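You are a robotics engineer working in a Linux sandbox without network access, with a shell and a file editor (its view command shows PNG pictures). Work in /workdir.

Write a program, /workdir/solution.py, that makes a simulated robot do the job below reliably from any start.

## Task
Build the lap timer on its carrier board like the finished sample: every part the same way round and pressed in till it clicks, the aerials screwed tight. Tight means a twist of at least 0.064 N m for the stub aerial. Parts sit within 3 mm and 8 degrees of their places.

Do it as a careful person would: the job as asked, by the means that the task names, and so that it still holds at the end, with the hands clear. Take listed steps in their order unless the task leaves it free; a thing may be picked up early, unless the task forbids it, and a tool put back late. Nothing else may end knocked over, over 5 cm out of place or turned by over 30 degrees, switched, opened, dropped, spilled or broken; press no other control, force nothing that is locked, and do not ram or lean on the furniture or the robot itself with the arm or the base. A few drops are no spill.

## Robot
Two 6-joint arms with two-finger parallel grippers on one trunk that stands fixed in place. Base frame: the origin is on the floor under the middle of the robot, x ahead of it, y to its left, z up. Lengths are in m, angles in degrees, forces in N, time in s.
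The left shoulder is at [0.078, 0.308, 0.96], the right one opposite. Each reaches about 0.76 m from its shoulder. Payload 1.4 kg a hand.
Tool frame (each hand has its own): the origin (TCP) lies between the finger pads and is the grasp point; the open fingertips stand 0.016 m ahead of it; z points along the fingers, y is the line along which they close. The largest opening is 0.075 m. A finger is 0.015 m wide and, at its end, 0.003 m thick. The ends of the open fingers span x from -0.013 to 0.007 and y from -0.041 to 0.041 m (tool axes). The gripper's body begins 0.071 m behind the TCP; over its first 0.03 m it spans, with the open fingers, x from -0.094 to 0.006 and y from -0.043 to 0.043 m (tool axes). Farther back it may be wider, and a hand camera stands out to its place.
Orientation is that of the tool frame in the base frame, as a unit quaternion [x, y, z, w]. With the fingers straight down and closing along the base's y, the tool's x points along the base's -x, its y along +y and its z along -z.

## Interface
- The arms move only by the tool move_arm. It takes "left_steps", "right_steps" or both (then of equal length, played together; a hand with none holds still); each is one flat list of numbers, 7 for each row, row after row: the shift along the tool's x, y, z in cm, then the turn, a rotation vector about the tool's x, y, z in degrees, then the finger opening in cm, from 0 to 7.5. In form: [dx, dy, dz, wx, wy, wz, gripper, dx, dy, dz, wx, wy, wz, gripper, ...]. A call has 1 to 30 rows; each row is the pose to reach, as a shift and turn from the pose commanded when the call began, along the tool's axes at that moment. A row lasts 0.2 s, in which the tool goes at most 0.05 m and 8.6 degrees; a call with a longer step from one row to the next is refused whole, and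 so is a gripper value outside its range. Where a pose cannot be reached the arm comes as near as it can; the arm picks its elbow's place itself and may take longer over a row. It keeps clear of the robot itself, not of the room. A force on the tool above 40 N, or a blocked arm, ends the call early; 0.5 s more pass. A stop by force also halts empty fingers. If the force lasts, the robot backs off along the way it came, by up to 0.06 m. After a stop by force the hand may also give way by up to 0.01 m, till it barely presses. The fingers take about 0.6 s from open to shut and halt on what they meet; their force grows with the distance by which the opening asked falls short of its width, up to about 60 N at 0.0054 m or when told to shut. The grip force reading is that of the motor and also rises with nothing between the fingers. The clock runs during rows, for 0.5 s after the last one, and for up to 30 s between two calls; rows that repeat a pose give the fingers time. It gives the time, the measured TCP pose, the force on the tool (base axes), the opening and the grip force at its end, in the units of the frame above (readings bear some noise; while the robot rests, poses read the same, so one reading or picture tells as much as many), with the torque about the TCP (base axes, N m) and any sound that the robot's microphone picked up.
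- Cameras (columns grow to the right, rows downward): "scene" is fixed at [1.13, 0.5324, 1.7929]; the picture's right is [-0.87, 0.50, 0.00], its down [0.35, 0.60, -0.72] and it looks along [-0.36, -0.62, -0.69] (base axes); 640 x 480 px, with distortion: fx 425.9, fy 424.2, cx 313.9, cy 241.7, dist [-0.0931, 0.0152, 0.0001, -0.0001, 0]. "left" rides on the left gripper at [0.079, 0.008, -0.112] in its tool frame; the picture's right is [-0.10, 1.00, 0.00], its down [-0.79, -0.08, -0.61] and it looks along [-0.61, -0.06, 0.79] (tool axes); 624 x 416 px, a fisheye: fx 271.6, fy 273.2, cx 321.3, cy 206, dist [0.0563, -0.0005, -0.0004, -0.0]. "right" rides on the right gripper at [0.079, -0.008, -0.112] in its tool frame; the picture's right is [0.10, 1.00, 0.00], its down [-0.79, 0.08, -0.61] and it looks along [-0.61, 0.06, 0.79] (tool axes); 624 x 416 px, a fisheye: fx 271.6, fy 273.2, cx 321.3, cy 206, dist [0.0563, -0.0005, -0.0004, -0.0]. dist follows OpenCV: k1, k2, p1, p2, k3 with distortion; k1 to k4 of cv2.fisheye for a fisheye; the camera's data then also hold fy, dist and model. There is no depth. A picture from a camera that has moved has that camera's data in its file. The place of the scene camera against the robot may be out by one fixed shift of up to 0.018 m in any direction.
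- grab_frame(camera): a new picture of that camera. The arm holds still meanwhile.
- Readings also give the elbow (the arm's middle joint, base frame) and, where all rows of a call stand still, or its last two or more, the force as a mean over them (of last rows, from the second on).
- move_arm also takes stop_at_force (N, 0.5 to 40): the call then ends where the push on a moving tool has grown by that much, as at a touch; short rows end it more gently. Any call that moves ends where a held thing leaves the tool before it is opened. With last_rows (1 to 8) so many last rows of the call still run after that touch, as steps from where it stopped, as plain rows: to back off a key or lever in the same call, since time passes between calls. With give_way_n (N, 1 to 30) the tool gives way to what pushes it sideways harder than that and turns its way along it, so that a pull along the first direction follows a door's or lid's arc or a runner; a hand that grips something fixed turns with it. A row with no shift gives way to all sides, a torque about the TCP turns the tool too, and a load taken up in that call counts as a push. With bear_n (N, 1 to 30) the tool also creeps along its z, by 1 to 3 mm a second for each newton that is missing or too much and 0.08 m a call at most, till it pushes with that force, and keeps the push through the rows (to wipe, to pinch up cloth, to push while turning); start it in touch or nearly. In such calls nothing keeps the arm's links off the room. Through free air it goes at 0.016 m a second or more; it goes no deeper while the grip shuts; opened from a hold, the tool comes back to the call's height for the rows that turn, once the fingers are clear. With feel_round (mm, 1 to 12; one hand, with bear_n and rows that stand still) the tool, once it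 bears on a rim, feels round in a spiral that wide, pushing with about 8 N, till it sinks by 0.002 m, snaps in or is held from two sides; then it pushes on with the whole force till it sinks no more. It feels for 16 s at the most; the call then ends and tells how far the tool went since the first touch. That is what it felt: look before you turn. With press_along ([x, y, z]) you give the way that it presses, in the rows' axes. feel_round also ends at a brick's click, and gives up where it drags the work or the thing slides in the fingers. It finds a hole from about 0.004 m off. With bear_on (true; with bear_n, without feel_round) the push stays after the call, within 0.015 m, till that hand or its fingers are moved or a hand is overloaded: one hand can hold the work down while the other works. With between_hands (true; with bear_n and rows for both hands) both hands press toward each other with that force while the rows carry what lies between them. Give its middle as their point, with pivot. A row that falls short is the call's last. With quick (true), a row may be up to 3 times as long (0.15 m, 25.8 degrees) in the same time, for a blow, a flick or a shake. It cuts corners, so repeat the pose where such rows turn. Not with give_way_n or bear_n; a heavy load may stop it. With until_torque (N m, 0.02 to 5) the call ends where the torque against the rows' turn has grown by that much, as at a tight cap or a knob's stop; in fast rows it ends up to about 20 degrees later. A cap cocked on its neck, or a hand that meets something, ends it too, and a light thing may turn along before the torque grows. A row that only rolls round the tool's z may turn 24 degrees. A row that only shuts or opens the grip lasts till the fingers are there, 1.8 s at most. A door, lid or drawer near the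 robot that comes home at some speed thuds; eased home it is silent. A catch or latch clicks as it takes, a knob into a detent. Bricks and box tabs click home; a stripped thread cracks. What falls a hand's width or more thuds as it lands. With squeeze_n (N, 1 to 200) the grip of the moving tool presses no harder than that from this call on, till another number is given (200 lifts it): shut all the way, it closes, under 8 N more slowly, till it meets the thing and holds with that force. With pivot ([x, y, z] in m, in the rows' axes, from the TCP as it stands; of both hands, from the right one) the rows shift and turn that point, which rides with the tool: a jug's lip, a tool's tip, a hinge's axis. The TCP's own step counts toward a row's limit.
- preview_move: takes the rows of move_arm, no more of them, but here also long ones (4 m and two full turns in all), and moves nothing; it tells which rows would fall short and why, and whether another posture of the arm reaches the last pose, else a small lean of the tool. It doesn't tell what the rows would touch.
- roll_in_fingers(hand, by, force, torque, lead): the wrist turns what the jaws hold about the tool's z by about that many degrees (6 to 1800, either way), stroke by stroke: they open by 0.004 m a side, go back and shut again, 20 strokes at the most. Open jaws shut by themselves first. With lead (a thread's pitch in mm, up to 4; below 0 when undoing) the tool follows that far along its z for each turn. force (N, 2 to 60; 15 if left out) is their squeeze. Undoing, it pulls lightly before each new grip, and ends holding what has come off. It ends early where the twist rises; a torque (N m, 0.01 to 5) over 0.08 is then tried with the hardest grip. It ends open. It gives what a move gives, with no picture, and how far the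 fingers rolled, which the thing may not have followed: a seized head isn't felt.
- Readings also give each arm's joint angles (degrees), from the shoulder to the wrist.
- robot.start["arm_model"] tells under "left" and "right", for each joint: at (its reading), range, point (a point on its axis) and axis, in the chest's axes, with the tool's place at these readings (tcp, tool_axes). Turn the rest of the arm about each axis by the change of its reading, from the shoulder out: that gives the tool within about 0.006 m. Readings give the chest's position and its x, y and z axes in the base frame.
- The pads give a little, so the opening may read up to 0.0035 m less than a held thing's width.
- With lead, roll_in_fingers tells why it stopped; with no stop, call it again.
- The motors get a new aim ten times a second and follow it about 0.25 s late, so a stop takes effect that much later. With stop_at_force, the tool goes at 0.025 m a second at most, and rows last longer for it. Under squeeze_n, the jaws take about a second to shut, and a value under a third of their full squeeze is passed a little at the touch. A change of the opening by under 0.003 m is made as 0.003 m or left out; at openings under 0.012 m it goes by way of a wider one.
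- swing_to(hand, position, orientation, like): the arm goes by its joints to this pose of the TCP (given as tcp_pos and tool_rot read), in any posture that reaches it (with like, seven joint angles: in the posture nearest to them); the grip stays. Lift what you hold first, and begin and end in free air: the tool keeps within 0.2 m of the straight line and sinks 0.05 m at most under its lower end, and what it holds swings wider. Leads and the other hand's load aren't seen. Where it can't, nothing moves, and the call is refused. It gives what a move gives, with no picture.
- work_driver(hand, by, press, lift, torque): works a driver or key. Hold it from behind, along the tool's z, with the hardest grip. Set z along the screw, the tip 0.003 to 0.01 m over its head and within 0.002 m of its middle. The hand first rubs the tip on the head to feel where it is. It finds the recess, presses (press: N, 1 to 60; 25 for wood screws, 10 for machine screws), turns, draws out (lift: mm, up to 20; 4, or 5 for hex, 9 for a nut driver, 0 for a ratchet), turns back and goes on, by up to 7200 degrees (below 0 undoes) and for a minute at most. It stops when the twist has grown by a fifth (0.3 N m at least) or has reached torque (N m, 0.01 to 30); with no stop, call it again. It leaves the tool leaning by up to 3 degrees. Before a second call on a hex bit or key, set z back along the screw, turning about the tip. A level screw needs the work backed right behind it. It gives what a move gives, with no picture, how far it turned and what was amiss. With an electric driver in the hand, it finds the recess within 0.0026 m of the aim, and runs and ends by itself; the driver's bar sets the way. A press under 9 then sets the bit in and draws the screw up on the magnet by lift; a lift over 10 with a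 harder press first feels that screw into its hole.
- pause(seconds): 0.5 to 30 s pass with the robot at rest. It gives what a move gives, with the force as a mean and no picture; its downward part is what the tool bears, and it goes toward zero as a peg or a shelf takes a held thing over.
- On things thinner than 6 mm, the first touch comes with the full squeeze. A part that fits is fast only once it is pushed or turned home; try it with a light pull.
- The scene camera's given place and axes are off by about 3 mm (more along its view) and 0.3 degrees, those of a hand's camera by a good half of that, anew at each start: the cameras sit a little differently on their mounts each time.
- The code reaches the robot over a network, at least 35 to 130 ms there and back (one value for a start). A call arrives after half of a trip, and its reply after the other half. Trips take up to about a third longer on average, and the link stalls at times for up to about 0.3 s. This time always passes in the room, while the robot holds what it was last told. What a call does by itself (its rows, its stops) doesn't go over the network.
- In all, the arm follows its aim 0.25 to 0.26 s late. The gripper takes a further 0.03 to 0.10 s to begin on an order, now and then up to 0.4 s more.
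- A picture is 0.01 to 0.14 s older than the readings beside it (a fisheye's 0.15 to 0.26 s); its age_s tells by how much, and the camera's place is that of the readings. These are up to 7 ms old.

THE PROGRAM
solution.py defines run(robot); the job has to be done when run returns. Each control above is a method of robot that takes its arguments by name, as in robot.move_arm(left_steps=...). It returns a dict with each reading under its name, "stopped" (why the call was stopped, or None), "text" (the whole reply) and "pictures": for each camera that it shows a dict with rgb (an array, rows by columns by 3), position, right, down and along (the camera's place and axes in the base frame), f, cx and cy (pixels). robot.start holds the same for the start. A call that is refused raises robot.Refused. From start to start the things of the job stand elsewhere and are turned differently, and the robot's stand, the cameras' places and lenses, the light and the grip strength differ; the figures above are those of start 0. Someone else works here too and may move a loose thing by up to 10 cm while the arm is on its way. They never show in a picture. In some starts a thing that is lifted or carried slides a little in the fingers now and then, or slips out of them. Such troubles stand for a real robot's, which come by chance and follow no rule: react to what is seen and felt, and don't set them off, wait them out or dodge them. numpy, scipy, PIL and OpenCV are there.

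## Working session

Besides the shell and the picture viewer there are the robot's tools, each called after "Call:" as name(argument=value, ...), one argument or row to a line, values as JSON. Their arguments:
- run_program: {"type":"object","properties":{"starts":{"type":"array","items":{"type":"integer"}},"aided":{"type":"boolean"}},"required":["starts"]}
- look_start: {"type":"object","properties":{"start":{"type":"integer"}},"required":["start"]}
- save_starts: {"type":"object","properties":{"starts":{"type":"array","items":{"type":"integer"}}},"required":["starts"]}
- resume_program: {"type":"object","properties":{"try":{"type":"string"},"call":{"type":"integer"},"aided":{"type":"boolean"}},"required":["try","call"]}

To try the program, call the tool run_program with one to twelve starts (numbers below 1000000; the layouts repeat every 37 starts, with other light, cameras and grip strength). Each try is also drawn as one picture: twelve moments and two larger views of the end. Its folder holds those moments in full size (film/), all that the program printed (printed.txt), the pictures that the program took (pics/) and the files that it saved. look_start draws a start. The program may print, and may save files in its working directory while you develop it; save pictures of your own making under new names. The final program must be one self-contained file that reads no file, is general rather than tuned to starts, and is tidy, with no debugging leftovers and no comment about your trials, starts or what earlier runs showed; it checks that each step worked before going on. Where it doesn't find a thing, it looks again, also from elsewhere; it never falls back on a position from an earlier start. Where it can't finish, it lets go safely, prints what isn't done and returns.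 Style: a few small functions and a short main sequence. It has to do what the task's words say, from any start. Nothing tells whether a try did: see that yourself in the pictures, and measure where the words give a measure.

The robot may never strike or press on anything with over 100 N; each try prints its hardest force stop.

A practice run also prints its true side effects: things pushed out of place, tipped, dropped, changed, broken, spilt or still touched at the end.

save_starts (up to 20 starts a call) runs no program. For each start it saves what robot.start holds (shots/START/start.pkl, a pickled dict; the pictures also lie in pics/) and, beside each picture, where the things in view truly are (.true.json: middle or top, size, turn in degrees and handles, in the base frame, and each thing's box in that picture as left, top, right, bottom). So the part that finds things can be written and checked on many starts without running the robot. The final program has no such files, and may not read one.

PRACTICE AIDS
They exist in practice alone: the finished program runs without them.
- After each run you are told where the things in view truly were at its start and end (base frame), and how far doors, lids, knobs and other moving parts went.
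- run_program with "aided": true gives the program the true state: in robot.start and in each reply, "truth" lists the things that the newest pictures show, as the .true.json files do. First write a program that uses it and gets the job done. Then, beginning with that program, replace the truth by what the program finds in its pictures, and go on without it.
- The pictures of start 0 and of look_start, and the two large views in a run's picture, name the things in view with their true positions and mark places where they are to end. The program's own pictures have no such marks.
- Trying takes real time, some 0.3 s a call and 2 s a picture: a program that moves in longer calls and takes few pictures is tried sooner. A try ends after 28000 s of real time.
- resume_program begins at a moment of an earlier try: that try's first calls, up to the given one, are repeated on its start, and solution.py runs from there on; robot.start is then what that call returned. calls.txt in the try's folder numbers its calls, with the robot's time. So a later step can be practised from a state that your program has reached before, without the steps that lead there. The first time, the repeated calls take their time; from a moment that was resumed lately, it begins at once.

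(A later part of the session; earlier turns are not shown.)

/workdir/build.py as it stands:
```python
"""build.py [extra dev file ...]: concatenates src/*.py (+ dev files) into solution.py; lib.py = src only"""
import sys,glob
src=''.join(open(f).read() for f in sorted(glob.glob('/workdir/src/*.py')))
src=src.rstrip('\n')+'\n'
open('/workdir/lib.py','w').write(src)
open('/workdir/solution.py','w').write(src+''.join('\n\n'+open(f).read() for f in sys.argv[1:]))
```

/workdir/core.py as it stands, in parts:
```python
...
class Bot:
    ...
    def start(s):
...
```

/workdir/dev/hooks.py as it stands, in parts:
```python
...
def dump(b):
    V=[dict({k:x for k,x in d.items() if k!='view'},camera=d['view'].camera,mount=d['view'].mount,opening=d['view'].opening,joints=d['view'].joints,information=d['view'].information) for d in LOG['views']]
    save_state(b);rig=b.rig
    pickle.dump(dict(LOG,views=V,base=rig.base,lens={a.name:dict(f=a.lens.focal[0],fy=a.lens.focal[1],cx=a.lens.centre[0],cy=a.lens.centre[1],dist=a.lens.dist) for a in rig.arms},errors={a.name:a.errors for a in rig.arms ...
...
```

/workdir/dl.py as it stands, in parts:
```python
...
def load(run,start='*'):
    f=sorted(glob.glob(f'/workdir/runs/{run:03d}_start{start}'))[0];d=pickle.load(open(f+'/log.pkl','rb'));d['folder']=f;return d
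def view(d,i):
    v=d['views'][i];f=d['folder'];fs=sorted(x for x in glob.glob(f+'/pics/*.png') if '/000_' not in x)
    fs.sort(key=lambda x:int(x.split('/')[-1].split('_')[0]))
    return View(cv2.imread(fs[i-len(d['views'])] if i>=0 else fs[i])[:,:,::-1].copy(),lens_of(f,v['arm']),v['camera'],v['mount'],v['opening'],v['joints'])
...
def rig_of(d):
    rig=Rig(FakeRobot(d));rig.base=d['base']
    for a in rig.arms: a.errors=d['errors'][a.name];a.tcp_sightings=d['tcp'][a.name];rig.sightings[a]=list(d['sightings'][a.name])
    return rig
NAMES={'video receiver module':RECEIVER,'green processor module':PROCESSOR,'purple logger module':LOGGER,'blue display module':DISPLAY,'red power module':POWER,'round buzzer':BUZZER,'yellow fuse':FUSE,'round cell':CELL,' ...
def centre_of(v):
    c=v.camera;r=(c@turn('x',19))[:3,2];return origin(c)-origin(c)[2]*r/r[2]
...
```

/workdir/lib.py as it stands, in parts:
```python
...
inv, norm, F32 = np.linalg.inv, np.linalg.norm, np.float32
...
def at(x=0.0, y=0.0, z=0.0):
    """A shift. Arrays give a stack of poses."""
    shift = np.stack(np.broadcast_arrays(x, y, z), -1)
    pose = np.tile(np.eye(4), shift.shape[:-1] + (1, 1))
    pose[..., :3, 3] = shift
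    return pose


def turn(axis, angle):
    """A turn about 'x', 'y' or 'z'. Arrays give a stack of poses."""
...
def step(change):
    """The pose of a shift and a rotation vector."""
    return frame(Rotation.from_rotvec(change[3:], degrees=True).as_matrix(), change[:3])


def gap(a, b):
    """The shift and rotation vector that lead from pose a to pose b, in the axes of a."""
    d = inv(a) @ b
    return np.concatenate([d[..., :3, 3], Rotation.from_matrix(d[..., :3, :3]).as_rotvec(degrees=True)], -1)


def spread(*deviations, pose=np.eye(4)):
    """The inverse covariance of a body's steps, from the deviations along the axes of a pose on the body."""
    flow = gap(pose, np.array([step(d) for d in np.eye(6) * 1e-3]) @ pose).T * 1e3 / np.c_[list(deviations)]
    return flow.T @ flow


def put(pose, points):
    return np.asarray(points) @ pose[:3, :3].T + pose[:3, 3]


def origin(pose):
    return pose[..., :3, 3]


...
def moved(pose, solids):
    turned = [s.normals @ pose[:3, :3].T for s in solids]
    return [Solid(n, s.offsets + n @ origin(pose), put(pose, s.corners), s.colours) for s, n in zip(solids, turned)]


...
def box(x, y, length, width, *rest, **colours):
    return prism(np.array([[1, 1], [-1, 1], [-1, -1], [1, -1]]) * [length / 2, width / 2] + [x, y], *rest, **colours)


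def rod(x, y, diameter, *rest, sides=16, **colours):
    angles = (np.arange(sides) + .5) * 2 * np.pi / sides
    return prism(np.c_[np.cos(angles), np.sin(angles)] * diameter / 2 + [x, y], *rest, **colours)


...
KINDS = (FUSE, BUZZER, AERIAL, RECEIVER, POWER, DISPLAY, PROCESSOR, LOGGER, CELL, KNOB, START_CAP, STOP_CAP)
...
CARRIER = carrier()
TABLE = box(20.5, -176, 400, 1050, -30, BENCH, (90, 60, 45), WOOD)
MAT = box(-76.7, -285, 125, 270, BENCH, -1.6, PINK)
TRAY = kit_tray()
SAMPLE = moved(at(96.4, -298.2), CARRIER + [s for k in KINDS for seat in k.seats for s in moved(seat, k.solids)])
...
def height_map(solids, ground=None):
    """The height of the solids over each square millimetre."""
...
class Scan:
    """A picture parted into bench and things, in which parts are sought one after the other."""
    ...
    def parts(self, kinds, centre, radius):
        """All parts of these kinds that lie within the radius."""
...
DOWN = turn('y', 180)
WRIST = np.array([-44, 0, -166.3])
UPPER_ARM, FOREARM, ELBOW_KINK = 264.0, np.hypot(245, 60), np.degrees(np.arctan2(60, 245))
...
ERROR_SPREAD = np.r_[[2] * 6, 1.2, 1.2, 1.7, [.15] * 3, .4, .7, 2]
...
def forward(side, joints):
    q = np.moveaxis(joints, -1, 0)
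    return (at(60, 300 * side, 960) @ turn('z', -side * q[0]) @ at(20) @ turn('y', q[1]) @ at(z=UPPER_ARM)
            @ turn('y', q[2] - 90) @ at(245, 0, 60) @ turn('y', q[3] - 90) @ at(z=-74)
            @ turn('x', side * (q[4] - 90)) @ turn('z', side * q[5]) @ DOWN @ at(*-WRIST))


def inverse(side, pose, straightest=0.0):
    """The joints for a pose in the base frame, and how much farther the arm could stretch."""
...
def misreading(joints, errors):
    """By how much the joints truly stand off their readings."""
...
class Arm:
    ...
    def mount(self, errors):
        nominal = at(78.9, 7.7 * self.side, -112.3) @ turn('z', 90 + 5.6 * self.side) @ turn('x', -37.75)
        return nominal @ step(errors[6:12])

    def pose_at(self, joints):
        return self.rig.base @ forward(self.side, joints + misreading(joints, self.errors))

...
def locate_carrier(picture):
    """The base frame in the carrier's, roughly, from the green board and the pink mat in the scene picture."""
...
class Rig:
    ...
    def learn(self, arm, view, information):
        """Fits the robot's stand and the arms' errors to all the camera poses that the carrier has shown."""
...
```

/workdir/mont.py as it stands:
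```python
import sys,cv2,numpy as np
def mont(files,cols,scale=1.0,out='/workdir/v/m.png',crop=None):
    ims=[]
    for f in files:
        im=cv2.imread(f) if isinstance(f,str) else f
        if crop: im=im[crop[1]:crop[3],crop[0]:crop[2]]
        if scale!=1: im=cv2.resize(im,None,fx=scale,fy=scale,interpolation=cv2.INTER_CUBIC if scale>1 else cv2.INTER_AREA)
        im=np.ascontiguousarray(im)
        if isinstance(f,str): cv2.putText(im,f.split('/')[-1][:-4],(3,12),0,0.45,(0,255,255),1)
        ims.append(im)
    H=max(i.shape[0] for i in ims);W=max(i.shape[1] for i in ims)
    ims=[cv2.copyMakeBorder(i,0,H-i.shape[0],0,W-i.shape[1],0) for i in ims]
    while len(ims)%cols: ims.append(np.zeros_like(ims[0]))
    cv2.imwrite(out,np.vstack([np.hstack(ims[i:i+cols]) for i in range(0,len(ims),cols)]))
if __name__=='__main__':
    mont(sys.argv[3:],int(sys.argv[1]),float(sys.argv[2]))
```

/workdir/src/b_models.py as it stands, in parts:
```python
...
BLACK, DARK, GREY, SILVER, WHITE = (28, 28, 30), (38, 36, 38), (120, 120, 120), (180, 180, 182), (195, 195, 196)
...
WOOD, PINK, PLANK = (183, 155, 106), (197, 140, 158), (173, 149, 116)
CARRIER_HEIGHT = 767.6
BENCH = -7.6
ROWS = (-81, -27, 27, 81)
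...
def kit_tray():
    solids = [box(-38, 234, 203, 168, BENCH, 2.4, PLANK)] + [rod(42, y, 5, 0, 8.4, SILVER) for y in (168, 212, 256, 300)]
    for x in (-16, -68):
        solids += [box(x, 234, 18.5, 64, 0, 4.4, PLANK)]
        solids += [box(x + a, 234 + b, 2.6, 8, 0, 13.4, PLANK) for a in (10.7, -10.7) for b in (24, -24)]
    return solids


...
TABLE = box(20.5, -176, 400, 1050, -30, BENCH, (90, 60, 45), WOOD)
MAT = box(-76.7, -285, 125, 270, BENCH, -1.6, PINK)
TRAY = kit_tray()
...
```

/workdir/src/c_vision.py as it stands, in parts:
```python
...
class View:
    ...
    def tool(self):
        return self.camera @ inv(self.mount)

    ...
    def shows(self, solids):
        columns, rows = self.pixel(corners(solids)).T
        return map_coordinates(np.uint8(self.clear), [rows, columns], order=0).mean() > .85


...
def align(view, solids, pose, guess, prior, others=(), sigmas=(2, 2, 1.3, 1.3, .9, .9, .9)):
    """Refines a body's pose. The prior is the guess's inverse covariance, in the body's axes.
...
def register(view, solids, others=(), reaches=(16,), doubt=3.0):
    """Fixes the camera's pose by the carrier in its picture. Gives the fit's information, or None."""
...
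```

```bash
cd /workdir && export OMP_NUM_THREADS=1 OPENBLAS_NUM_THREADS=1 && cat > t1.py <<'E'
from dl import *
from multiprocessing import Pool
def one(a):
    d=load(*a);rig=rig_of(d);arm=rig.arms[0];out=''
    keep=rig.sightings[arm][:5];rig.sightings[arm]=keep[:-1];rig.sightings[rig.arms[1]]=rig.sightings[rig.arms[1]][:5]
    V=[(i,v) for i,v in enumerate(d['views']) if v['arm']=='right']
    v=view(d,V[4][0]);rig.learn(arm,v,V[4][1]['information'] if V[4][1].get('information') is not None else register(v,CARRIER))
    for i,x in V[5:10]:
        v=view(d,i);v.mount=arm.mount(arm.errors);c=v.camera=arm.pose_at(v.joints)@v.mount
        I=register(v,SAMPLE,doubt=10);M=c@inv(v.camera);S=at(96.4,-298.2)
        out+=f"\n  {i} y={v.tool[1,3]:.0f} {None if I is None else gap(S,M@S).round(1)}"
    return str(a)+out
if __name__=='__main__':
    for r in Pool(2).imap(one,[(21,1),(21,2),(21,5),(21,14),(21,21),(21,34)]): print(r)
E
python t1.py
```

```text
(21, 1)
  5 y=-167 [ 2.2 -3.5 -0.1  0.4 -0.3  0.2]
  6 y=-86 [ 3.3 -3.  -1.2  0.   0.1  0. ]
  7 y=-225 [ 1.8 -3.2 -0.6 -0.  -0.8  0.1]
  8 y=-367 [-0.5 -5.5 -1.2 -0.4 -0.4  0.1]
  9 y=-500 [-1.5 -8.1 -3.6 -0.3  0.1  0.1]
(21, 2)
  5 y=-164 [-2.  -5.3 -0.   0.3  0.4  0.1]
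  6 y=-77 [ 1.3 -2.  -2.   0.6 -0.   0.2]
  7 y=-226 [-1.4 -5.5 -1.3 -0.1 -0.6 -0.2]
  8 y=-372 [ -7.1 -10.2  -2.3  -0.8  -0.2  -0.1]
  9 y=-504 [-12.4 -12.5  -4.7  -0.9   0.7   0.2]
(21, 5)
  5 y=-184 [ 1.7 -2.  -2.3  0.8 -0.2  0.2]
  6 y=-106 [ 2.3  2.4 -2.6  0.6  0.4  0.2]
  7 y=-224 [ 0.6  0.2 -5.1  0.7 -0.1  0.2]
  8 y=-362 [-4.7 -3.6 -0.7  0.  -0.8  0. ]
  9 y=-506 [-9.8 -8.5 -2.  -0.8 -0.6 -0.1]
(21, 14)
  5 y=-183 [ 2.1 -2.5 -1.3  0.7 -0.5  0. ]
  6 y=-106 [ 2.7 -0.7 -6.1  0.8  0.2  0. ]
  7 y=-233 [ 3.   0.6 -3.   1.2 -1.1  0.3]
  8 y=-367 [-0.8 -1.7 -2.9  0.4 -0.4  0.3]
  9 y=-498 [-3.8 -4.6 -3.   0.2 -0.7 -0. ]
(21, 21)
  5 y=-169 [ 0.6 -4.2 -1.4  0.3 -0.7  0.1]
  6 y=-89 [ 3.4 -0.1 -3.9  0.6 -0.1  0. ]
  7 y=-223 [-1.4 -3.5 -3.8  0.3 -0.6 -0. ]
  8 y=-362 [-5.6 -8.7 -4.1  0.  -0.6  0.2]
  9 y=-489 [ -9.1 -15.8  -5.5  -0.6  -0.3  -0.4]
(21, 34)
  5 y=-171 [ 1.  -5.1  3.8  0.3 -0.5 -0.4]
  6 y=-92 [ 3.4 -1.6 -1.6  0.7 -0.1  0.2]
  7 y=-229 [ 1.3 -3.   0.2  0.5 -0.8  0.1]
  8 y=-363 [-1.5 -6.4 -0.2  0.3 -0.8  0. ]
  9 y=-487 [-4.1 -8.9 -2.1 -0.3 -0.1 -0. ]
```

```bash
cd /workdir && export OMP_NUM_THREADS=1 OPENBLAS_NUM_THREADS=1 && cat > t1.py <<'E'
from dl import *
from multiprocessing import Pool
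TB={1:(501.4,-.2),2:(451.5,-51),5:(503,149),14:(652,49.6),21:(551,.3),34:(604.7,-52.5)}
G=height_map([TABLE,MAT,TRAY[0]])
def one(a):
    d=load(*a);rig=rig_of(d);arm=rig.arms[0];out=''
    keep=rig.sightings[arm][:5];rig.sightings[arm]=keep[:-1];rig.sightings[rig.arms[1]]=rig.sightings[rig.arms[1]][:5]
    V=[(i,v) for i,v in enumerate(d['views']) if v['arm']=='right']
    v=view(d,V[4][0]);rig.learn(arm,v,V[4][1]['information'] if V[4][1].get('information') is not None else register(v,CARRIER))
    out+=f" base {gap(np.eye(4),inv(rig.base))[[0,1,5]].round(1)} full {gap(np.eye(4),inv(d['base']))[[0,1,5]].round(1)} {TB[a[1]]} err {arm.errors.round(1)}"
    for i,x in V[5:10]:
        v=view(d,i);v.mount=arm.mount(arm.errors);c=v.camera=arm.pose_at(v.joints)@v.mount
        P=Scan(v,TRAY,G).parts(KINDS,centre_of(v),125);E=[]
        for t in x['truth']:
            if t['name'] in NAMES:
                m=put(rig.base,np.multiply(t['centre'],1e3))
                E+=[p.middle-m for p in P if p.kind is NAMES[t['name']] and norm(p.middle-m)<25]
        out+=f"\n  {i} y={v.tool[1,3]:.0f} n={len(E)} {np.median(E,0).round(1) if E else ''}"
    return str(a)+out
if __name__=='__main__':
    for r in Pool(2).imap(one,[(21,1),(21,2),(21,5),(21,14),(21,21),(21,34)]): print(r)
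E
python t1.py
```

```text
(21, 1) base [505.1   2.1  -0. ] full [505.    2.   -0.1] (501.4, -0.2) err [-0.4  1.5 -1.8 -0.3 -0.8  0.1  0.4 -0.1  1.2 -0.1  0.1  0.  -0.3 -0.1 -0.7]
  5 y=-172 n=4 [ 4.2 -1.1 -0.1]
  6 y=-89 n=6 [ 3.6  0.2 -0.2]
  7 y=-229 n=4 [ 2.6 -0.7 -0. ]
  8 y=-372 n=2 [ 2.3 -1.2  0.2]
  9 y=-508 n=2 [ 0.2 -4.4  1.2]
(21, 2) base [457.2 -59.3  -1. ] full [456.8 -64.   -2.2] (451.5, -51) err [-2.3  1.5 -1.4  0.5 -0.4 -0.9  0.2  0.4 -1.   0.1  0.2  0.1 -0.4  0.1  1.2]
  5 y=-170 n=3 [ -0.7 -10.2  -0.5]
  6 y=-81 n=2 [ 2.9 -7.5 -0.2]
  7 y=-230 n=4 [-2.1 -9.5  0.4]
  8 y=-380 n=6 [ -8.6 -16.2  -0.2]
  9 y=-515 n=3 [-14.2 -18.5  -0.2]
(21, 5) base [510.  142.4  -0.7] full [511.1 139.3  -1.5] (503, 149) err [-1.7  1.3 -1.3  0.8  0.1 -0.1 -1.4 -0.1  3.1 -0.   0.1  0.1 -0.1 -0.   0.6]
  5 y=-188 n=3 [ 3.5 -9.1 -0.5]
  6 y=-105 n=3 [ 7.9 -4.8  0.5]
  7 y=-227 n=5 [ 3.2 -7.3 -0.5]
  8 y=-366 n=6 [-0.1 -8.3 -0.1]
  9 y=-512 n=2 [ -5.3 -13.1  -0.1]
(21, 14) base [652.1  40.4  -0.7] full [651.3  34.5  -1.5] (652, 49.6) err [-2.4  1.  -1.1  1.6 -2.7  1.5 -0.6  0.6  3.1 -0.1  0.2  0.2  0.1 -0.1  0.4]
  5 y=-187 n=1 [ -6.9 -13.4  -0.5]
  6 y=-109 n=3 [ -2.4 -12.1  -0.5]
  7 y=-236 n=3 [-3.5 -7.5 -0.5]
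  8 y=-370 n=3 [-8.5 -9.8 -0.5]
  9 y=-503 n=2 [-12.6  -9.    1.8]
(21, 21) base [547.8  -7.3  -0.5] full [547.4  -9.4  -1. ] (551, 0.3) err [-2.2  2.3 -2.4  4.1 -1.2 -1.4 -1.3  0.3  2.   0.1 -0.2 -0.1  0.1 -0.4  1.1]
  5 y=-174 n=3 [ -7.  -11.2  -0.5]
  6 y=-90 n=5 [-4.9 -4.4 -0.5]
  7 y=-227 n=6 [-9.2 -9.3 -0.5]
  8 y=-372 n=5 [-13.2 -12.4  -0. ]
  9 y=-502 n=0 
(21, 34) base [606.4 -62.5  -0.7] full [606.7 -66.5  -1.5] (604.7, -52.5) err [-0.9  1.1 -1.6  0.3  1.9  0.6  0.5  0.1 -1.5  0.1  0.2  0.1 -0.1 -0.1  0.5]
  5 y=-176 n=2 [  3.5 -14.   -0.5]
  6 y=-96 n=5 [  3.9 -11.5  -0.5]
  7 y=-233 n=7 [  0.5 -12.3  -0.5]
  8 y=-370 n=4 [ -3.9 -15.   -0.2]
  9 y=-495 n=2 [ -7.2 -17.8   0.5]
```

```bash
cd /workdir && export OMP_NUM_THREADS=1 OPENBLAS_NUM_THREADS=1 && cat > t1.py <<'E'
from dl import *
from multiprocessing import Pool
G=height_map([TABLE,MAT,TRAY[0]])
def one(a):
    d=load(*a);A=[];B=[];S=[]
    for i,x in enumerate(d['views'][:19]):
        v=view(d,i);v.camera=rig_of(d).arms[x['arm']=='left'].pose_at(v.joints)@v.mount
        if v.tool[1,3]<-150 or v.tool[1,3]>200: continue
        I=register(v,CARRIER,doubt=20)
        if I is None: continue
        I=register(v,CARRIER,doubt=20)
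        S.append((x['arm'],v.joints,v.camera,I))
        for p in Scan(v,TRAY,G).parts(KINDS,np.array([-40,0,0]),230):
            if p.kind.symmetry>2 or not v.shows(p.solids): continue
            for t in x['truth']:
                m=np.multiply(t['centre'],1e3)
                if NAMES.get(t['name']) is p.kind and norm(put(d['base'],m)-p.middle)<25 and t['tilt']<3:
                    pose=align(v,p.kind.solids,p.pose,p.pose,spread(5,5,.3,.3,.3,5))[0]
                    A.append(put(pose,[0,0,7])[:2]);B.append(m[:2])
    A,B=np.array(A),np.array(B)
    f=least_squares(lambda x:(put(at(*x[:2])@turn('z',x[2]),np.c_[A,0*A[:,0]])[:,:2]-B).ravel(),[500,0,0],loss='cauchy')
    pickle.dump((S,A,B,f.x,d['tcp']),open(f'/tmp/s{a[1]}.pkl','wb'))
    return f"{a} n={len(A)} {f.x} rms {np.sqrt((f.fun**2).mean()):.1f} span {A.min(0)} {A.max(0)}"
if __name__=='__main__':
    for r in Pool(2).imap(one,[(21,1),(21,2),(21,5),(21,14),(21,21),(21,34)]): print(r)
E
python t1.py
```

```text
(21, 1) n=37 [499.99  -2.18   0.44] rms 2.4 span [-161.75 -207.11] [66.55 -9.44]
(21, 2) n=22 [450.86 -52.69   0.51] rms 2.8 span [-110.85 -202.59] [54.51 -9.66]
(21, 5) n=19 [500.16 148.27   0.23] rms 6.0 span [-124.06 -198.59] [ 28.2  -20.88]
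(21, 14) n=28 [651.86  48.83   1.13] rms 3.9 span [-167.78 -219.29] [53.41 60.04]
(21, 21) n=30 [550.14  -2.38   0.46] rms 2.2 span [-130.65 -219.34] [ 27.4  -31.04]
(21, 34) n=19 [599.09 -51.87   1.2 ] rms 3.9 span [-141.19 -179.8 ] [-10.99 -50.79]
```

```bash
cd /workdir && export OMP_NUM_THREADS=1 OPENBLAS_NUM_THREADS=1 && cat > t2.py <<'E'
from dl import *
for s in (1,21):
    S,A,B,x,_=pickle.load(open(f'/tmp/s{s}.pkl','rb'))
    T=B-[round(x[0]/50)*50,round(x[1]/50)*50]
    for t in np.unique(T,axis=0): print(t,' '.join(str(e.round(1)) for e in (A-T)[(T==t).all(1)]))
    print([origin(c).round() for _,_,c,_ in S])
E
python t2.py
```

```text
[-161.  -61.] [-0.7 -1.3] [0.5 3. ] [2.6 4.1] [1.3 3.6] [-0.3  2.3] [0.7 3.5]
[-159. -212.] [0.  4.9] [1.9 7. ] [ 0.4 10. ] [1.  5.7] [-0.4  5. ] [1.4 6.6]
[-128. -115.] [-0.9  0.3] [-0.6  3.8] [1.1 7.1] [-1.   9.6] [0.1 4.5] [-1.5  3.4] [-0.   4.8]
[-103.  -14.] [-0.9 -1.6] [ 0.  -1.8] [-1.7 -3.2] [-0.2 -1.8] [-1.2 -1.5] [-0.4  1.9] [0.2 2.4] [-0.7  4.6] [-0.1  2.6] [-1.3  1.7] [-0.2  2.8]
[  69. -153.] [-3.1  0.6] [-4.2  1.8] [-7.6  1.2] [-2.9  0.6] [-4.   0.4] [-3.6  2.6] [-2.4  2.2]
[array([-112., -113.,  210.]), array([ -53., -108.,  167.]), array([-126.,  -54.,  149.]), array([-141., -120.,   90.]), array([ -72., -133.,  195.]), array([-149., -133.,  236.]), array([-114.,  102.,  212.]), array([-58., 113., 164.]), array([-126.,   54.,  152.]), array([-143.,  118.,   91.]), array([-75., 134., 194.]), array([-176.,   94.,  231.]), array([-136.,  190.,  244.])]
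[-129.  -36.] [-1.  -1.9] [-0.1 -2.1] [-0.6 -2.2] [-1.5 -1.8] [-0.8  2.1] [0.3 3.2] [-0.4  5. ] [-0.1  3.3] [-1.6  2.2] [0.1 2.7]
[-125. -217.] [-0.7  5.3] [-1.5 -2.3] [-1.6  7.3] [0.2 6.1] [-1.4  6.7] [1.  3.8]
[-111. -105.] [-1.5  0.1] [-0.9  4. ] [-0.   5.2] [-1.   3.5] [-0.9  8.1] [-0.   5.1] [0.4 3.3]
[  30. -154.] [-2.8  1.1] [-3.1  2.1] [-6.   1.8] [-2.9  0.9] [-3.   0.8] [-3.2  4. ] [-2.6  3. ]
[array([-124., -128.,  199.]), array([ -64., -138.,  164.]), array([-123.,  -60.,  149.]), array([-139., -111.,   94.]), array([ -94., -151.,  180.]), array([-166., -137.,  234.]), array([-141.,  101.,  202.]), array([-72., 119., 150.]), array([-130.,   53.,  148.]), array([-144.,  113.,   90.]), array([-96., 153., 175.]), array([-192.,   99.,  224.]), array([-170.,  199.,  228.])]
```

```bash
cd /workdir && export OMP_NUM_THREADS=1 OPENBLAS_NUM_THREADS=1 && cat > t2.py <<'E'
from dl import *
for s in (1,21):
    d=load(22,s)
    for t in d['views'][-1]['truth']: print(t['name'][:12],t['centre'],t['yaw'],t['tilt'],t['foot_top_z'])
    print()
E
python t2.py; cat runs/021_start1/pics/000_right.json; echo;  python - <<'E'
import pickle
d=pickle.load(open('/workdir/shots/1/start.pkl','rb'));print({k:v for k,v in d['pictures']['right'].items() if k!='rgb'})
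E
```

```text
video receiv [0.341, -0.212, 0.768] 67.0 0 [0.76, 0.775]
video receiv [0.529, 0.082, 0.779] -88.0 1 [0.771, 0.787]
video receiv [0.394, -0.031, 0.768] -15.0 0 [0.76, 0.775]
video receiv [0.339, -0.061, 0.768] -163.0 0 [0.76, 0.775]
green proces [0.468, 0.004, 0.779] -89.0 0 [0.771, 0.787]
purple logge [0.362, -0.125, 0.767] -91.0 0 [0.76, 0.773]
blue display [0.347, -0.317, 0.769] -18.0 16 [0.756, 0.782]
round buzzer [0.407, -0.265, 0.775] 159.0 0 [0.766, 0.783]
yellow fuse [0.558, 0.055, 0.781] 93.0 1 [0.771, 0.791]
round cell [0.45, 0.236, 0.781] -17.0 0 [0.772, 0.79]
round cell [0.362, 0.106, 0.769] -90.0 0 [0.76, 0.779]
stub aerial [0.453, 0.308, 0.776] 151.0 90 [0.768, 0.784]
stub aerial [0.336, 0.254, 0.766] -58.0 90 [0.76, 0.773]
stub aerial [0.382, 0.038, 0.766] 104.0 90 [0.76, 0.773]
stub aerial [0.382, -0.068, 0.766] -38.0 90 [0.76, 0.773]
red key cap [0.451, -0.032, 0.781] 95.0 0 [0.776, 0.787]

video receiv [0.598, -0.072, 0.779] -88.0 0 [0.771, 0.787]
video receiv [0.593, 0.089, 0.779] -88.0 0 [0.771, 0.787]
video receiv [0.439, -0.105, 0.768] 49.0 0 [0.76, 0.775]
video receiv [0.421, -0.036, 0.768] 48.0 0 [0.76, 0.775]
green proces [0.425, -0.217, 0.774] -112.0 0 [0.766, 0.781]
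purple logge [0.457, 0.005, 0.767] -87.0 0 [0.76, 0.773]
blue display [0.513, -0.347, 0.773] -91.0 0 [0.766, 0.78]
red power mo [0.473, -0.4, 0.774] -86.0 0 [0.766, 0.782]
round cell [0.549, 0.075, 0.783] -88.0 2 [0.773, 0.793]
round cell [0.513, 0.074, 0.782] -87.0 0 [0.773, 0.791]
stub aerial [0.467, 0.182, 0.777] 101.0 90 [0.769, 0.784]
stub aerial [0.505, 0.267, 0.776] -144.0 90 [0.77, 0.783]
stub aerial [0.439, 0.192, 0.777] 113.0 90 [0.769, 0.784]
stub aerial [0.418, 0.247, 0.776] -51.0 90 [0.768, 0.784]
red key cap [0.529, -0.015, 0.78] -131.0 11 [0.773, 0.788]
green key ca [0.542, 0.185, 0.775] 68.0 0 [0.77, 0.781]

{"position": [0.2194, -0.1586, 1.0896], "right": [-0.0953, 0.9955, 0.0023], "down": [0.7877, 0.074, 0.6117], "along": [0.6087, 0.06, -0.7911], "f": 271.6, "cx": 321.3, "cy": 206.0, "fy": 273.2, "dist": [0.0563, -0.0005, -0.0004, -0.0], "model": "fisheye", "age_s": 0.235}
{'position': array([ 0.2194, -0.1586,  1.0896]), 'right': array([-0.0953,  0.9955,  0.0023]), 'down': array([0.7877, 0.074 , 0.6117]), 'along': array([ 0.6087,  0.06  , -0.7911]), 'f': 271.6, 'cx': 321.3, 'cy': 206.0, 'fy': 273.2, 'dist': array([ 0.0563, -0.0005, -0.0004, -0.    ]), 'model': 'fisheye', 'age_s': 0.235}
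```

```bash
cd /workdir && export OMP_NUM_THREADS=1 OPENBLAS_NUM_THREADS=1 && python - <<'E'
s=open('src/b_models.py').read()
s=s.replace("CARRIER_HEIGHT = 767.6\nBENCH = -7.6","CARRIER_HEIGHT = 771.6\nBENCH = -11.6")
s=s.replace("""    solids = [box(-38, 234, 203, 168, BENCH, 2.4, PLANK)] + [rod(42, y, 5, 0, 8.4, SILVER) for y in (168, 212, 256, 300)]
    for x in (-16, -68):
        solids += [box(x, 234, 18.5, 64, 0, 4.4, PLANK)]
        solids += [box(x + a, 234 + b, 2.6, 8, 0, 13.4, PLANK) for a in (10.7, -10.7) for b in (24, -24)]
    return solids
""","""    solids = [box(-38, 234, 203, 168, 0, 10, PLANK)] + [rod(42, y, 5, 0, 16, SILVER) for y in (168, 212, 256, 300)]
    for x in (-16, -68):
        solids += [box(x, 234, 18.5, 64, 0, 12, PLANK)]
        solids += [box(x + a, 234 + b, 2.6, 8, 0, 21, PLANK) for a in (10.7, -10.7) for b in (24, -24)]
    return moved(at(z=BENCH), solids)
""")
s=s.replace("BENCH, -1.6, PINK)","BENCH, BENCH + 6, PINK)")
open('src/b_models.py','w').write(s)
E
python build.py; cat > t1.py <<'E'
from dl import *
from multiprocessing import Pool
G=height_map([TABLE,MAT,TRAY[0]])
def recal(d,n=5):
    rig=rig_of(d);rig.base=locate_carrier(rig.robot.start['pictures']['scene'])
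    for arm in rig.arms: rig.sightings[arm]=[]
    for arm in rig.arms:
        for i,x in [(i,v) for i,v in enumerate(d['views']) if v['arm']==arm.name][:n]:
            v=view(d,i);I=register(v,CARRIER,doubt=20)
            if I is not None: rig.learn(arm,v,I)
    return rig
def one(a):
    d=load(*a);rig=recal(d);out=f" base {gap(np.eye(4),inv(rig.base))[[0,1,5]].round(1)} err {rig.arms[0].errors.round(1)}";R=[]
    for i,x in enumerate(d['views'][:19]):
        arm=rig.arms[x['arm']=='left']
        v=view(d,i);v.mount=arm.mount(arm.errors);c=v.camera=arm.pose_at(v.joints)@v.mount;R.append((a[1],i,c,v.mount,0))
        if not(5<=i<10 or i>14): continue
        P=Scan(v,TRAY,G).parts(KINDS,centre_of(v),125);E=[]
        for t in x['truth']:
            if t['name'] in NAMES:
                m=put(rig.base,np.multiply(t['centre'],1e3))
                E+=[p.middle-m for p in P if p.kind is NAMES[t['name']] and norm(p.middle-m)<25]
        out+=f"\n  {i} y={v.tool[1,3]:.0f} n={len(E)} {np.median(E,0).round(1) if E else ''}"
        if i<10:
            I=register(v,SAMPLE,doubt=10);M=c@inv(v.camera);S=at(96.4,-298.2);out+=f" sample {None if I is None else gap(S,M@S).round(1)}"
    return str(a)+out,R
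if __name__=='__main__':
    A=[]
    for r,R in Pool(2).imap(one,[(21,1),(21,2),(21,5),(21,14),(21,21),(21,34)]): print(r);A+=R
    pickle.dump(A,open('cams.pkl','wb'))
E
python t1.py
```

```text
(21, 1) base [503.4   2.2  -0. ] err [-0.3  0.5 -1.5 -0.1 -0.8  0.2  0.4  0.   1.3 -0.   0.1  0.  -0.  -0.  -0.5]
  5 y=-171 n=4 [ 3.   0.  -0.1] sample [ 2.5 -3.3 -0.2  0.3 -0.4  0.2]
  6 y=-90 n=6 [ 2.4  1.4 -0.3] sample [ 3.  -3.1 -0.9  0.2  0.   0.1]
  7 y=-228 n=4 [ 1.3  0.6 -0.3] sample [ 2.1 -3.1 -0.7 -0.1 -0.7  0. ]
  8 y=-371 n=2 [ 1.5 -1.6 -0.5] sample [ 0.1 -4.7 -1.7 -0.4 -0.4  0.3]
  9 y=-506 n=2 [ 0.3 -3.5  0.7] sample [ 0.2 -6.1 -4.8 -0.3  0.2  0.2]
  15 y=37 n=2 [ 4.8  1.2 -0.1]
  16 y=52 n=2 [ 3.4  3.7 -0.1]
  17 y=31 n=5 [ 2.3 -0.4  0.4]
  18 y=155 n=3 [-0.2  2.3  2.6]
(21, 2) base [455.8 -59.   -1. ] err [-2.2  0.5 -1.2  0.8 -0.3 -0.8  0.2  0.6 -0.9  0.1  0.2  0.1 -0.1  0.   1.8]
  5 y=-170 n=3 [ -1.7 -11.3  -0.5] sample [-1.6 -5.1 -0.   0.5  0.   0.2]
  6 y=-81 n=2 [ 1.9 -7.3 -0.3] sample [ 1.7 -2.3 -1.8  0.5 -0.1  0.2]
  7 y=-230 n=4 [-2.9 -9.7  0.4] sample [-1.  -5.2 -1.3 -0.4 -0.8 -0.2]
  8 y=-379 n=6 [ -9.3 -15.8  -0.3] sample [-6.3 -9.4 -2.5 -0.9 -0.3  0. ]
  9 y=-514 n=3 [-14.2 -17.   -0.2] sample [-10.6 -10.7  -5.7  -1.    0.6   0.3]
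  15 y=45 n=1 [ 5.1 -7.7 -0.5]
  16 y=56 n=1 [ 6.3 -7.2 -0.5]
  17 y=37 n=2 [ 6.  -6.9 -3.1]
  18 y=156 n=4 [ 7.9 -5.7  1.1]
(21, 5) base [508.7 142.   -0.7] err [-1.6  0.5 -1.1  1.2  0.2 -0.  -1.3 -0.   3.   0.   0.1  0.1  0.  -0.   0.8]
  5 y=-188 n=3 [ 4.3 -8.  -0.5] sample [ 1.7 -2.3 -2.5  0.7 -0.2  0.2]
  6 y=-106 n=3 [ 7.6 -4.4 -0. ] sample [ 2.3  1.8 -2.6  0.7  0.2  0.2]
  7 y=-227 n=5 [ 1.6 -5.8 -0.2] sample [ 0.5 -0.  -4.9  0.8 -0.1  0.2]
  8 y=-366 n=6 [-1.3 -8.4 -0.6] sample [-4.6 -3.1 -1.4  0.1 -0.8  0.1]
  9 y=-511 n=3 [ -7.  -11.7  -0.3] sample [-10.1  -7.7  -2.3  -0.8  -0.4  -0. ]
  15 y=37 n=1 [11.1 -8.  -1.6]
  16 y=45 n=1 [ 9.5 -6.1 -0. ]
  17 y=29 n=3 [ 6.4 -7.9  1.5]
  18 y=162 n=4 [ 8.5 -5.5  0.4]
(21, 14) base [651.7  41.2  -0.6] err [-2.3  0.7 -1.5  2.3 -2.7  1.5 -0.6  0.6  3.  -0.1  0.2  0.1  0.1 -0.1  0.5]
  5 y=-187 n=2 [-2.8 -8.7  0.4] sample [ 1.6 -3.  -1.   0.6 -0.3  0. ]
  6 y=-109 n=3 [-1.8 -8.4 -0.5] sample [ 1.4 -1.2 -5.3  0.8  0.2  0.1]
  7 y=-236 n=3 [-3.6 -6.6 -0.5] sample [ 2.4  0.  -2.8  1.1 -1.   0.3]
  8 y=-371 n=3 [-7.  -8.8 -0.5] sample [-0.7 -2.  -2.8  0.6 -0.3  0.1]
  9 y=-503 n=2 [-11.9  -8.7   1.7] sample [-3.8 -4.  -3.5  0.1 -0.6 -0. ]
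  15 y=38 n=0 
  16 y=81 n=2 [ 1.5 -7.3 -0.1]
  17 y=46 n=5 [ 3.1 -9.1  0.4]
  18 y=168 n=5 [ 1.  -7.1 -0.1]
(21, 21) base [545.6  -7.3  -0.7] err [-2.1  1.7 -2.7  4.9 -1.2 -1.1 -1.5  0.1  1.   0.  -0.1 -0.   0.3 -0.3  1.3]
  5 y=-174 n=3 [-7.8 -9.7 -0.5] sample [ 0.8 -4.7 -1.3  0.2 -0.5  0. ]
  6 y=-91 n=5 [-6.6 -4.7 -0.5] sample [ 2.7 -1.3 -3.2  0.7  0.2  0. ]
  7 y=-227 n=5 [-10.9  -7.8  -0.5] sample [-1.2 -3.8 -2.7  0.4 -0.5 -0. ]
  8 y=-371 n=5 [-15.9 -12.3  -0. ] sample [-4.6 -8.  -3.1  0.1 -0.2  0.3]
  9 y=-501 n=0  sample [ -6.9 -13.9  -4.4  -0.3  -0.1  -0.3]
  15 y=40 n=0 
  16 y=66 n=1 [-3.6 -5.8 -0.1]
  17 y=38 n=3 [-3.3 -6.7 -0.1]
  18 y=163 n=5 [-1.  -5.8  0.4]
(21, 34) base [605.4 -62.9  -0.7] err [-0.9  0.3 -1.4  0.7  1.9  0.6  0.5  0.1 -1.5  0.1  0.2  0.1  0.1 -0.1  0.6]
  5 y=-176 n=2 [  5.6 -13.5  -3.5] sample [ 0.5 -4.8  4.   0.3 -0.4 -0.3]
  6 y=-96 n=5 [  3.5 -10.7  -0.5] sample [ 2.7 -1.5 -1.3  1.  -0.4  0.1]
  7 y=-233 n=7 [  0.5 -12.5  -0.5] sample [ 1.2 -2.7 -0.1  0.6 -0.8  0.2]
  8 y=-369 n=4 [ -3.9 -15.1  -0.5] sample [-2.1 -5.8 -0.4  0.1 -0.6  0. ]
  9 y=-494 n=2 [ -6.7 -17.4   0.5] sample [-3.6 -7.5 -2.8 -0.5 -0.2 -0. ]
  15 y=38 n=1 [ 5.2 -9.5  0.4]
  16 y=81 n=1 [  6.9 -11.1   0.4]
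  17 y=53 n=2 [11.5 -4.3  4.5]
  18 y=169 n=4 [ 10.1 -12.2   1.2]
```

```bash
cd /workdir && export OMP_NUM_THREADS=1 OPENBLAS_NUM_THREADS=1 && cat > t2.py <<'E'
from dl import *
from multiprocessing import Pool
TB={1:(500,0),2:(450,-50),5:(500,150),14:(650,50),21:(550,0),34:(600,-50)}
def one(a):
    d=load(*a);rig=rig_of(d);out=[]
    for i,x in enumerate(d['views'][:19]):
        v=view(d,i);arm=rig.arms[x['arm']=='left'];v.camera=arm.pose_at(v.joints)@v.mount
        for name,T in(('C',CARRIER),('S',SAMPLE)):
            if (name=='C' and not -260<v.tool[1,3]<300) or (name=='S' and v.tool[1,3]>-60): continue
            c=v.camera;I=register(v,T,doubt=20)
            if I is not None:
                I=register(v,T,doubt=20)
                if I is not None: out.append((i,x['arm'],name,v.joints,v.camera,I))
            v.camera=c
    return a[1],(out,d['tcp'])
if __name__=='__main__':
    R=dict(Pool(2).map(one,[(21,1),(21,2),(21,5),(21,14),(21,21),(21,34)]));pickle.dump(R,open('/tmp/regs.pkl','wb'))
    for s in (2,5):
        for i,arm,name,q,c,I in R[s][0]:
            side=1 if arm=='left' else -1
            m=at(78.9,7.7*side,-112.3)@turn('z',90+5.6*side)@turn('x',-37.75);m=m@at(*(origin(inv(m))-np.median(R[s][1][arm],0)))
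            e=inverse(side,at(*TB[s],771.6)@c@inv(m))[0]-q-misreading(q,np.zeros(15))
            print(s,i,arm[0],name,q.round(),e.round(2))
E
python t2.py
```

```text
2 0 r C [31. 40. 69. 65. 90. -0.] [-0.77  0.2  -1.01  1.04 -0.21 -0.31]
2 1 r C [ 35.  43.  73.  52.  85. -28.] [-1.09  0.68 -1.65  1.66 -0.28 -0.59]
2 2 r C [31. 32. 94. 34. 99. 25.] [-0.81  0.36 -1.37  1.3  -0.47 -0.9 ]
2 3 r C [ 31.  17. 130. -11.  90.   1.] [-1.14  0.28 -0.96  1.03 -1.07 -1.1 ]
2 4 r C [ 31.  55.  50.  75.  91. -17.] [-0.95  0.16 -0.94  0.78 -0.34  0.07]
2 5 r C [13. 47. 59. 79. 91. -0.] [-0.7   0.66 -1.83  1.05 -0.82 -0.15]
2 5 r S [13. 47. 59. 79. 91. -0.] [-0.08  1.   -2.07  1.26 -0.12  0.57]
2 6 r C [29. 42. 71. 77. 90. -0.] [-0.8   0.32 -1.03  0.66 -0.38 -0.29]
2 6 r S [29. 42. 71. 77. 90. -0.] [-0.31  1.22 -2.5   1.93 -0.25  0.42]
2 7 r C [ 5. 32. 87. 71. 90. -0.] [-0.67  0.92 -1.83  0.98 -1.11 -0.16]
2 7 r S [ 5. 32. 87. 71. 90. -0.] [-0.61  1.35 -3.49  3.26 -1.03 -0.54]
2 8 r S [-21.  36.  79.  74.  91.  -0.] [ 0.03  1.46 -3.39  2.89 -1.32  0.35]
2 9 r S [-39.  45.  60.  75.  91.  -0.] [-0.1   0.07 -0.74  1.08 -1.72  0.56]
2 10 r S [-21.  18. 120.  25.  90.   0.] [ 0.54  0.22 -1.91  2.88 -0.62  1.15]
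2 11 r S [-39.  35.  94.  35.  90.   0.] [ 0.36 -0.27 -0.44  1.26 -1.    1.19]
2 12 l C [41. 53. 46. 71. 90. -0.] [ 1.89 -5.2   8.58 -7.88  3.25  2.71]
2 13 l C [ 42.  56.  51.  61.  83. -30.] [ 1.68 -4.77  7.87 -7.79  3.24  2.75]
2 14 l C [40. 44. 75. 43. 97. 23.] [ 1.99 -2.85  3.75 -4.86  3.24  2.61]
2 15 l C [ 39.  30. 111.   1.  88.  -0.] [ 2.14 -2.35  2.69 -4.75  3.84  2.51]
2 16 l C [ 37.  55.  48.  71.  84. -20.] [ 1.87 -5.15  8.34 -7.71  3.07  2.72]
2 17 l C [46. 47. 57. 77. 87. -1.] [ 1.93 -3.57  5.27 -6.01  3.04  2.89]
2 18 l C [30. 42. 68. 79. 88. -1.] [ 2.06 -4.3   6.55 -7.46  3.01  3.35]
5 0 r C [45. 51. 54. 49. 90.  0.] [-0.48  0.76 -1.42  1.29  0.21  0.36]
5 0 r S [45. 51. 54. 49. 90.  0.] [-0.09  1.83 -2.3   1.29  1.24  0.58]
5 1 r C [ 42.  59.  49.  41.  71. -29.] [-0.44  1.11 -2.24  2.13  0.3   0.24]
5 2 r C [ 47.  61.  44.  46. 102.  25.] [-0.7   0.79 -1.54  1.3   0.1   0.16]
5 3 r C [45. 46. 81.  8. 90. -0.] [-0.53  0.62 -1.23  1.27 -0.02  0.11]
5 4 r C [ 41.  55.  50.  48.  80. -21.] [-0.4   0.73 -1.41  1.31  0.26  0.39]
5 5 r C [34. 46. 59. 59. 89. -1.] [-0.25  0.24 -0.53  0.56  0.44  0.77]
5 5 r S [34. 46. 59. 59. 89. -1.] [ 0.1   2.08 -4.2   3.46  0.68  1.12]
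5 6 r C [47. 50. 50. 68. 90. -0.] [-0.41  0.55 -0.93  1.1   0.65  0.66]
5 6 r S [47. 50. 50. 68. 90. -0.] [-0.1   0.93 -1.49  1.54  0.8   0.89]
5 7 r C [33. 47. 57. 76. 90. -1.] [ 0.49 -0.45 -0.13  0.81  1.74  2.58]
5 7 r S [33. 47. 57. 76. 90. -1.] [-0.07  1.64 -3.81  3.35  0.51  1.08]
5 8 r S [14. 38. 73. 73. 90. -1.] [-0.41  3.67 -7.07  5.45 -0.31  0.57]
5 9 r S [-9. 42. 67. 76. 90. -1.] [-0.03  3.99 -6.83  4.34 -0.84  0.71]
5 10 r S [ 14.  24. 110.  29.  90.  -0.] [ 0.16  1.18 -2.98  2.99  0.57  1.11]
5 11 r S [ -8.  27. 106.  31.  90.  -0.] [ 0.25  2.27 -4.66  4.21 -0.49  1.03]
5 12 l C [16. 44. 63. 68. 90.  0.] [ 0.01 -4.29  5.79 -5.5  -0.7  -0.47]
5 13 l C [ 20.  47.  69.  56.  85. -28.] [-0.23 -3.93  5.28 -5.25 -0.78 -0.27]
5 14 l C [15. 34. 92. 35. 99. 25.] [ 0.23 -3.12  3.31 -3.92 -0.53 -0.3 ]
5 15 l C [ 16.  22. 123.  -5.  91.   1.] [-0.05 -2.89  2.8  -3.77 -0.47 -0.32]
5 16 l C [ 15.  59.  42.  80.  90. -17.] [-0.17 -5.93  9.55 -7.58 -1.13 -0.55]
5 17 l C [19. 43. 68. 79. 91.  1.] [-0.07 -3.83  5.13 -5.59 -0.55 -0.41]
5 18 l C [-1. 42. 68. 79. 91.  1.] [-0.75 -2.6   3.4  -4.4  -1.48 -1.33]
```

```bash
cd /workdir && export OMP_NUM_THREADS=1 OPENBLAS_NUM_THREADS=1 && cat > t2.py <<'E'
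from dl import *
TB={1:(500,0),2:(450,-50),5:(500,150),14:(650,50),21:(550,0),34:(600,-50)}
R=pickle.load(open('/tmp/regs.pkl','rb'))
def mount(side,e): return at(78.9,7.7*side,-112.3)@turn('z',90+5.6*side)@turn('x',-37.75)@step(e[6:12])
for s in TB:
  for arm,side in(('right',-1),('left',1)):
    O=[o for o in R[s][0] if o[1]==arm and o[2]=='C']
    q=np.array([o[3] for o in O]);B=inv(np.array([o[4] for o in O]));W=np.array([np.linalg.cholesky(inv(inv(o[5]+np.eye(6)*1e-4)+inv(spread(.6,.6,.6,.2,.2,.2)))).T for o in O])
    def f(x,k):
        e=x[:15];c=at(*-np.r_[TB[s],771.6]+x[15:]*k)@forward(side,q+misreading(q,e))@mount(side,e)
        return np.r_[(W@gap(np.eye(4),c@B)[...,None]).ravel(),e/ERROR_SPREAD,(origin(inv(mount(side,e)))-np.median(R[s][1][arm],0))/[.15,.3,.8],x[15:]/20]
    a=least_squares(f,np.zeros(18),args=(0,));b=least_squares(f,np.zeros(18),args=(1,))
    print(s,arm[0],len(O),'cost %.0f'%(2*a.cost),a.x[:15].round(1),'| free %.0f'%(2*b.cost),b.x[15:].round(1))
E
python t2.py
```

```text
1 r 8 cost 73 [-0.3 -0.5 -0.9 -0.2 -0.9  0.3  0.4 -0.5  0.8 -0.2  0.1 -0.   0.4  0.6  0.8] | free 58 [-0.7 -1.3 -5.6]
1 l 7 cost 78 [-0.1 -0.3 -0.4 -0.5  0.5  1.1  2.3 -0.8 -2.8  0.1  0.   0.   0.1  0.5  0.5] | free 74 [ 1.   1.9 -2.8]
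2 r 8 cost 153 [-1.   0.6 -1.6  0.8 -0.7 -0.4  0.5  0.8 -1.6  0.1  0.1 -0.1  0.   0.5  5.6] | free 105 [ 8.3 -0.1 -3. ]
2 l 7 cost 184 [ 1.7 -3.3  1.8 -3.9  2.9  2.7 -0.4 -0.3  0.1 -0.5  0.2  0.2  1.3  1.3 -2.7] | free 64 [-14.    1.6  -2.6]
5 r 8 cost 84 [-0.5  0.2 -1.4  1.2  0.4  0.5 -1.2 -0.3  2.6 -0.1  0.1  0.1  0.4  0.3  2.8] | free 72 [ 5.7 -2.3 -3.3]
5 l 7 cost 173 [-0.1 -3.9  2.2 -3.4 -0.7 -0.2 -1.8 -2.8 -2.5 -0.4 -0.1  0.1  1.5  0.9 -0.7] | free 86 [-10.    2.5  -1.3]
14 r 8 cost 69 [-1.5  1.2 -3.4  2.7 -2.5  1.7 -0.6  0.8  3.1 -0.   0.2  0.1  0.4  0.4  4.4] | free 45 [ 7.9 -1.9  2.5]
14 l 7 cost 92 [-0.6 -1.8  1.8 -2.  -1.4  2.6 -1.6 -1.8  0.8 -0.1 -0.1 -0.1  0.2 -0.1 -2.5] | free 46 [-3.5  5.  -9.1]
21 r 8 cost 290 [-1.7  3.7 -5.4  5.2 -1.4 -1.2 -1.5  1.6  0.9  0.4 -0.1 -0.1 -0.1 -0.4  8. ] | free 137 [15.6 -1.3 -2.7]
21 l 7 cost 32 [ 0.2 -0.2 -0.7 -0.2  0.5  0.   1.4  0.2 -0.1 -0.1  0.1  0.   0.   0.2 -0.7] | free 25 [-0.1  2.9 -1.8]
34 r 8 cost 114 [ 0.5  0.4 -1.5  0.7  1.9  1.2  0.9  0.3 -1.6  0.2  0.  -0.1  0.1 -0.1  0.6] | free 97 [ 2.8  3.2 -4.4]
34 l 7 cost 135 [ 0.3 -3.8  5.4 -5.7  0.2  2.6  2.5 -1.  -1.9 -0.3  0.2  0.1  0.   0.3 -2.8] | free 48 [-15.    2.2  -2.3]
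```

```bash
cd /workdir && export OMP_NUM_THREADS=1 OPENBLAS_NUM_THREADS=1 && cat > t2.py <<'E'
from dl import *
TB={1:(500,0),2:(450,-50),5:(500,150),14:(650,50),21:(550,0),34:(600,-50)}
R=pickle.load(open('/tmp/regs.pkl','rb'))
def mount(side,e): return at(78.9,7.7*side,-112.3)@turn('z',90+5.6*side)@turn('x',-37.75)@step(e[6:12])
def fw(side,joints,l):
    q=np.moveaxis(joints,-1,0)
    return (at(60,300*side,960)@turn('z',-side*q[0])@at(20)@turn('y',q[1])@at(z=UPPER_ARM+l[0])@turn('y',q[2]-90)@at(245+l[1],0,60)@turn('y',q[3]-90)@at(z=-74-l[2])@turn('x',side*(q[4]-90))@turn('z',side*q[5])@DOWN@at(*-WRIST)@at(z=l[3]))
for s in TB:
  for arm,side in(('right',-1),('left',1)):
    O=[o for o in R[s][0] if o[1]==arm and o[2]=='C']
    q=np.array([o[3] for o in O]);B=inv(np.array([o[4] for o in O]));W=np.array([np.linalg.cholesky(inv(inv(o[5]+np.eye(6)*1e-4)+inv(spread(.6,.6,.6,.2,.2,.2)))).T for o in O])
    def f(x,k):
        e=x[:15];c=at(*-np.r_[TB[s],771.6])@fw(side,q+misreading(q,e)+(k==1)*x[15:]*(q-[30,40,75,50,90,0])/57,x[15:]*(k==2))@mount(side,e)
        return np.r_[(W@gap(np.eye(4),c@B)[...,None]).ravel(),e/ERROR_SPREAD,(origin(inv(mount(side,e)))-np.median(R[s][1][arm],0))/[.15,.3,.8],x[15:]/(3 if k==1 else 6)]
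    a,b,c=[least_squares(f,np.zeros(21),args=(k,)) for k in range(3)]
    print(s,arm[0],'cost %.0f'%(2*a.cost),'| gain %.0f'%(2*b.cost),b.x[15:].round(1),'| len %.0f'%(2*c.cost),c.x[15:19].round(1),c.x[:6].round(1))
E
python t2.py
```

```text
1 r cost 73 | gain 48 [-0.1 -1.  -1.1 -0.6 -1.3 -0.1] | len 43 [-4.  -1.4  2.7 -6. ] [-0.4  0.5 -1.6 -0.3 -1.   0.2]
1 l cost 78 | gain 53 [-0.2 -0.9 -0.8 -0.4 -2.6 -0.3] | len 62 [-2.8 -0.7  5.3 -8.3] [-0.2  0.4 -1.  -0.4  0.5  1.1]
2 r cost 153 | gain 105 [-0.8 -0.5 -0.6 -0.9 -1.2 -0.6] | len 140 [-1.9  0.5  0.3 -5. ] [-1.   1.  -1.9  0.8 -0.7 -0.5]
2 l cost 184 | gain 87 [-0.2 -2.2 -2.4 -1.1 -1.  -0.2] | len 59 [-6.3 -6.2  1.1 -3.9] [ 1.7 -0.5 -0.1 -3.9  2.8  2.5]
5 r cost 84 | gain 76 [-0.  -0.1 -0.4 -0.4  0.6  0.2] | len 78 [ 0.7 -0.5 -4.4  4. ] [-0.5  0.5 -1.5  1.1  0.4  0.5]
5 l cost 173 | gain 89 [ 0.3 -0.7 -2.  -1.2 -1.8 -0.2] | len 52 [-8.4 -6.9  0.5 -8.2] [-0.1 -0.2 -0.2 -3.4 -0.8 -0.4]
14 r cost 69 | gain 48 [-0.1  0.5  1.1 -0.2  0.4 -0.3] | len 49 [ 2.6  4.6 -4.   2.6] [-1.5  0.1 -0.2  1.5 -2.5  1.6]
14 l cost 92 | gain 73 [ 0.  -0.6 -0.9  0.  -0.2  0. ] | len 46 [-5.7 -2.4 -1.6  2.3] [-0.6 -0.4 -1.2 -1.  -1.3  2.6]
21 r cost 290 | gain 202 [-1.3  0.9  0.4 -0.7  0.2  0. ] | len 206 [ 2.2  3.1 -3.1 -3. ] [-1.7  3.5 -4.7  5.3 -1.3 -1.2]
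21 l cost 32 | gain 22 [ 0.2 -0.9 -0.7 -0.3 -0.2 -0.1] | len 26 [-2.  -0.6 -0.2 -0.3] [ 0.2  0.1 -1.1 -0.1  0.5 -0. ]
34 r cost 114 | gain 80 [-0.9 -0.6 -0.7 -0.5 -0.7  0.1] | len 110 [ 1.1 -1.4  1.8 -2.6] [ 0.5  1.  -1.6  0.6  1.9  1.2]
34 l cost 135 | gain 106 [ 1.1  0.3 -0.6  0.3  0.   0. ] | len 75 [-9.7 -3.2  0.4 -1.4] [ 0.3 -1.2 -0.3 -3.2  0.2  2.6]
```

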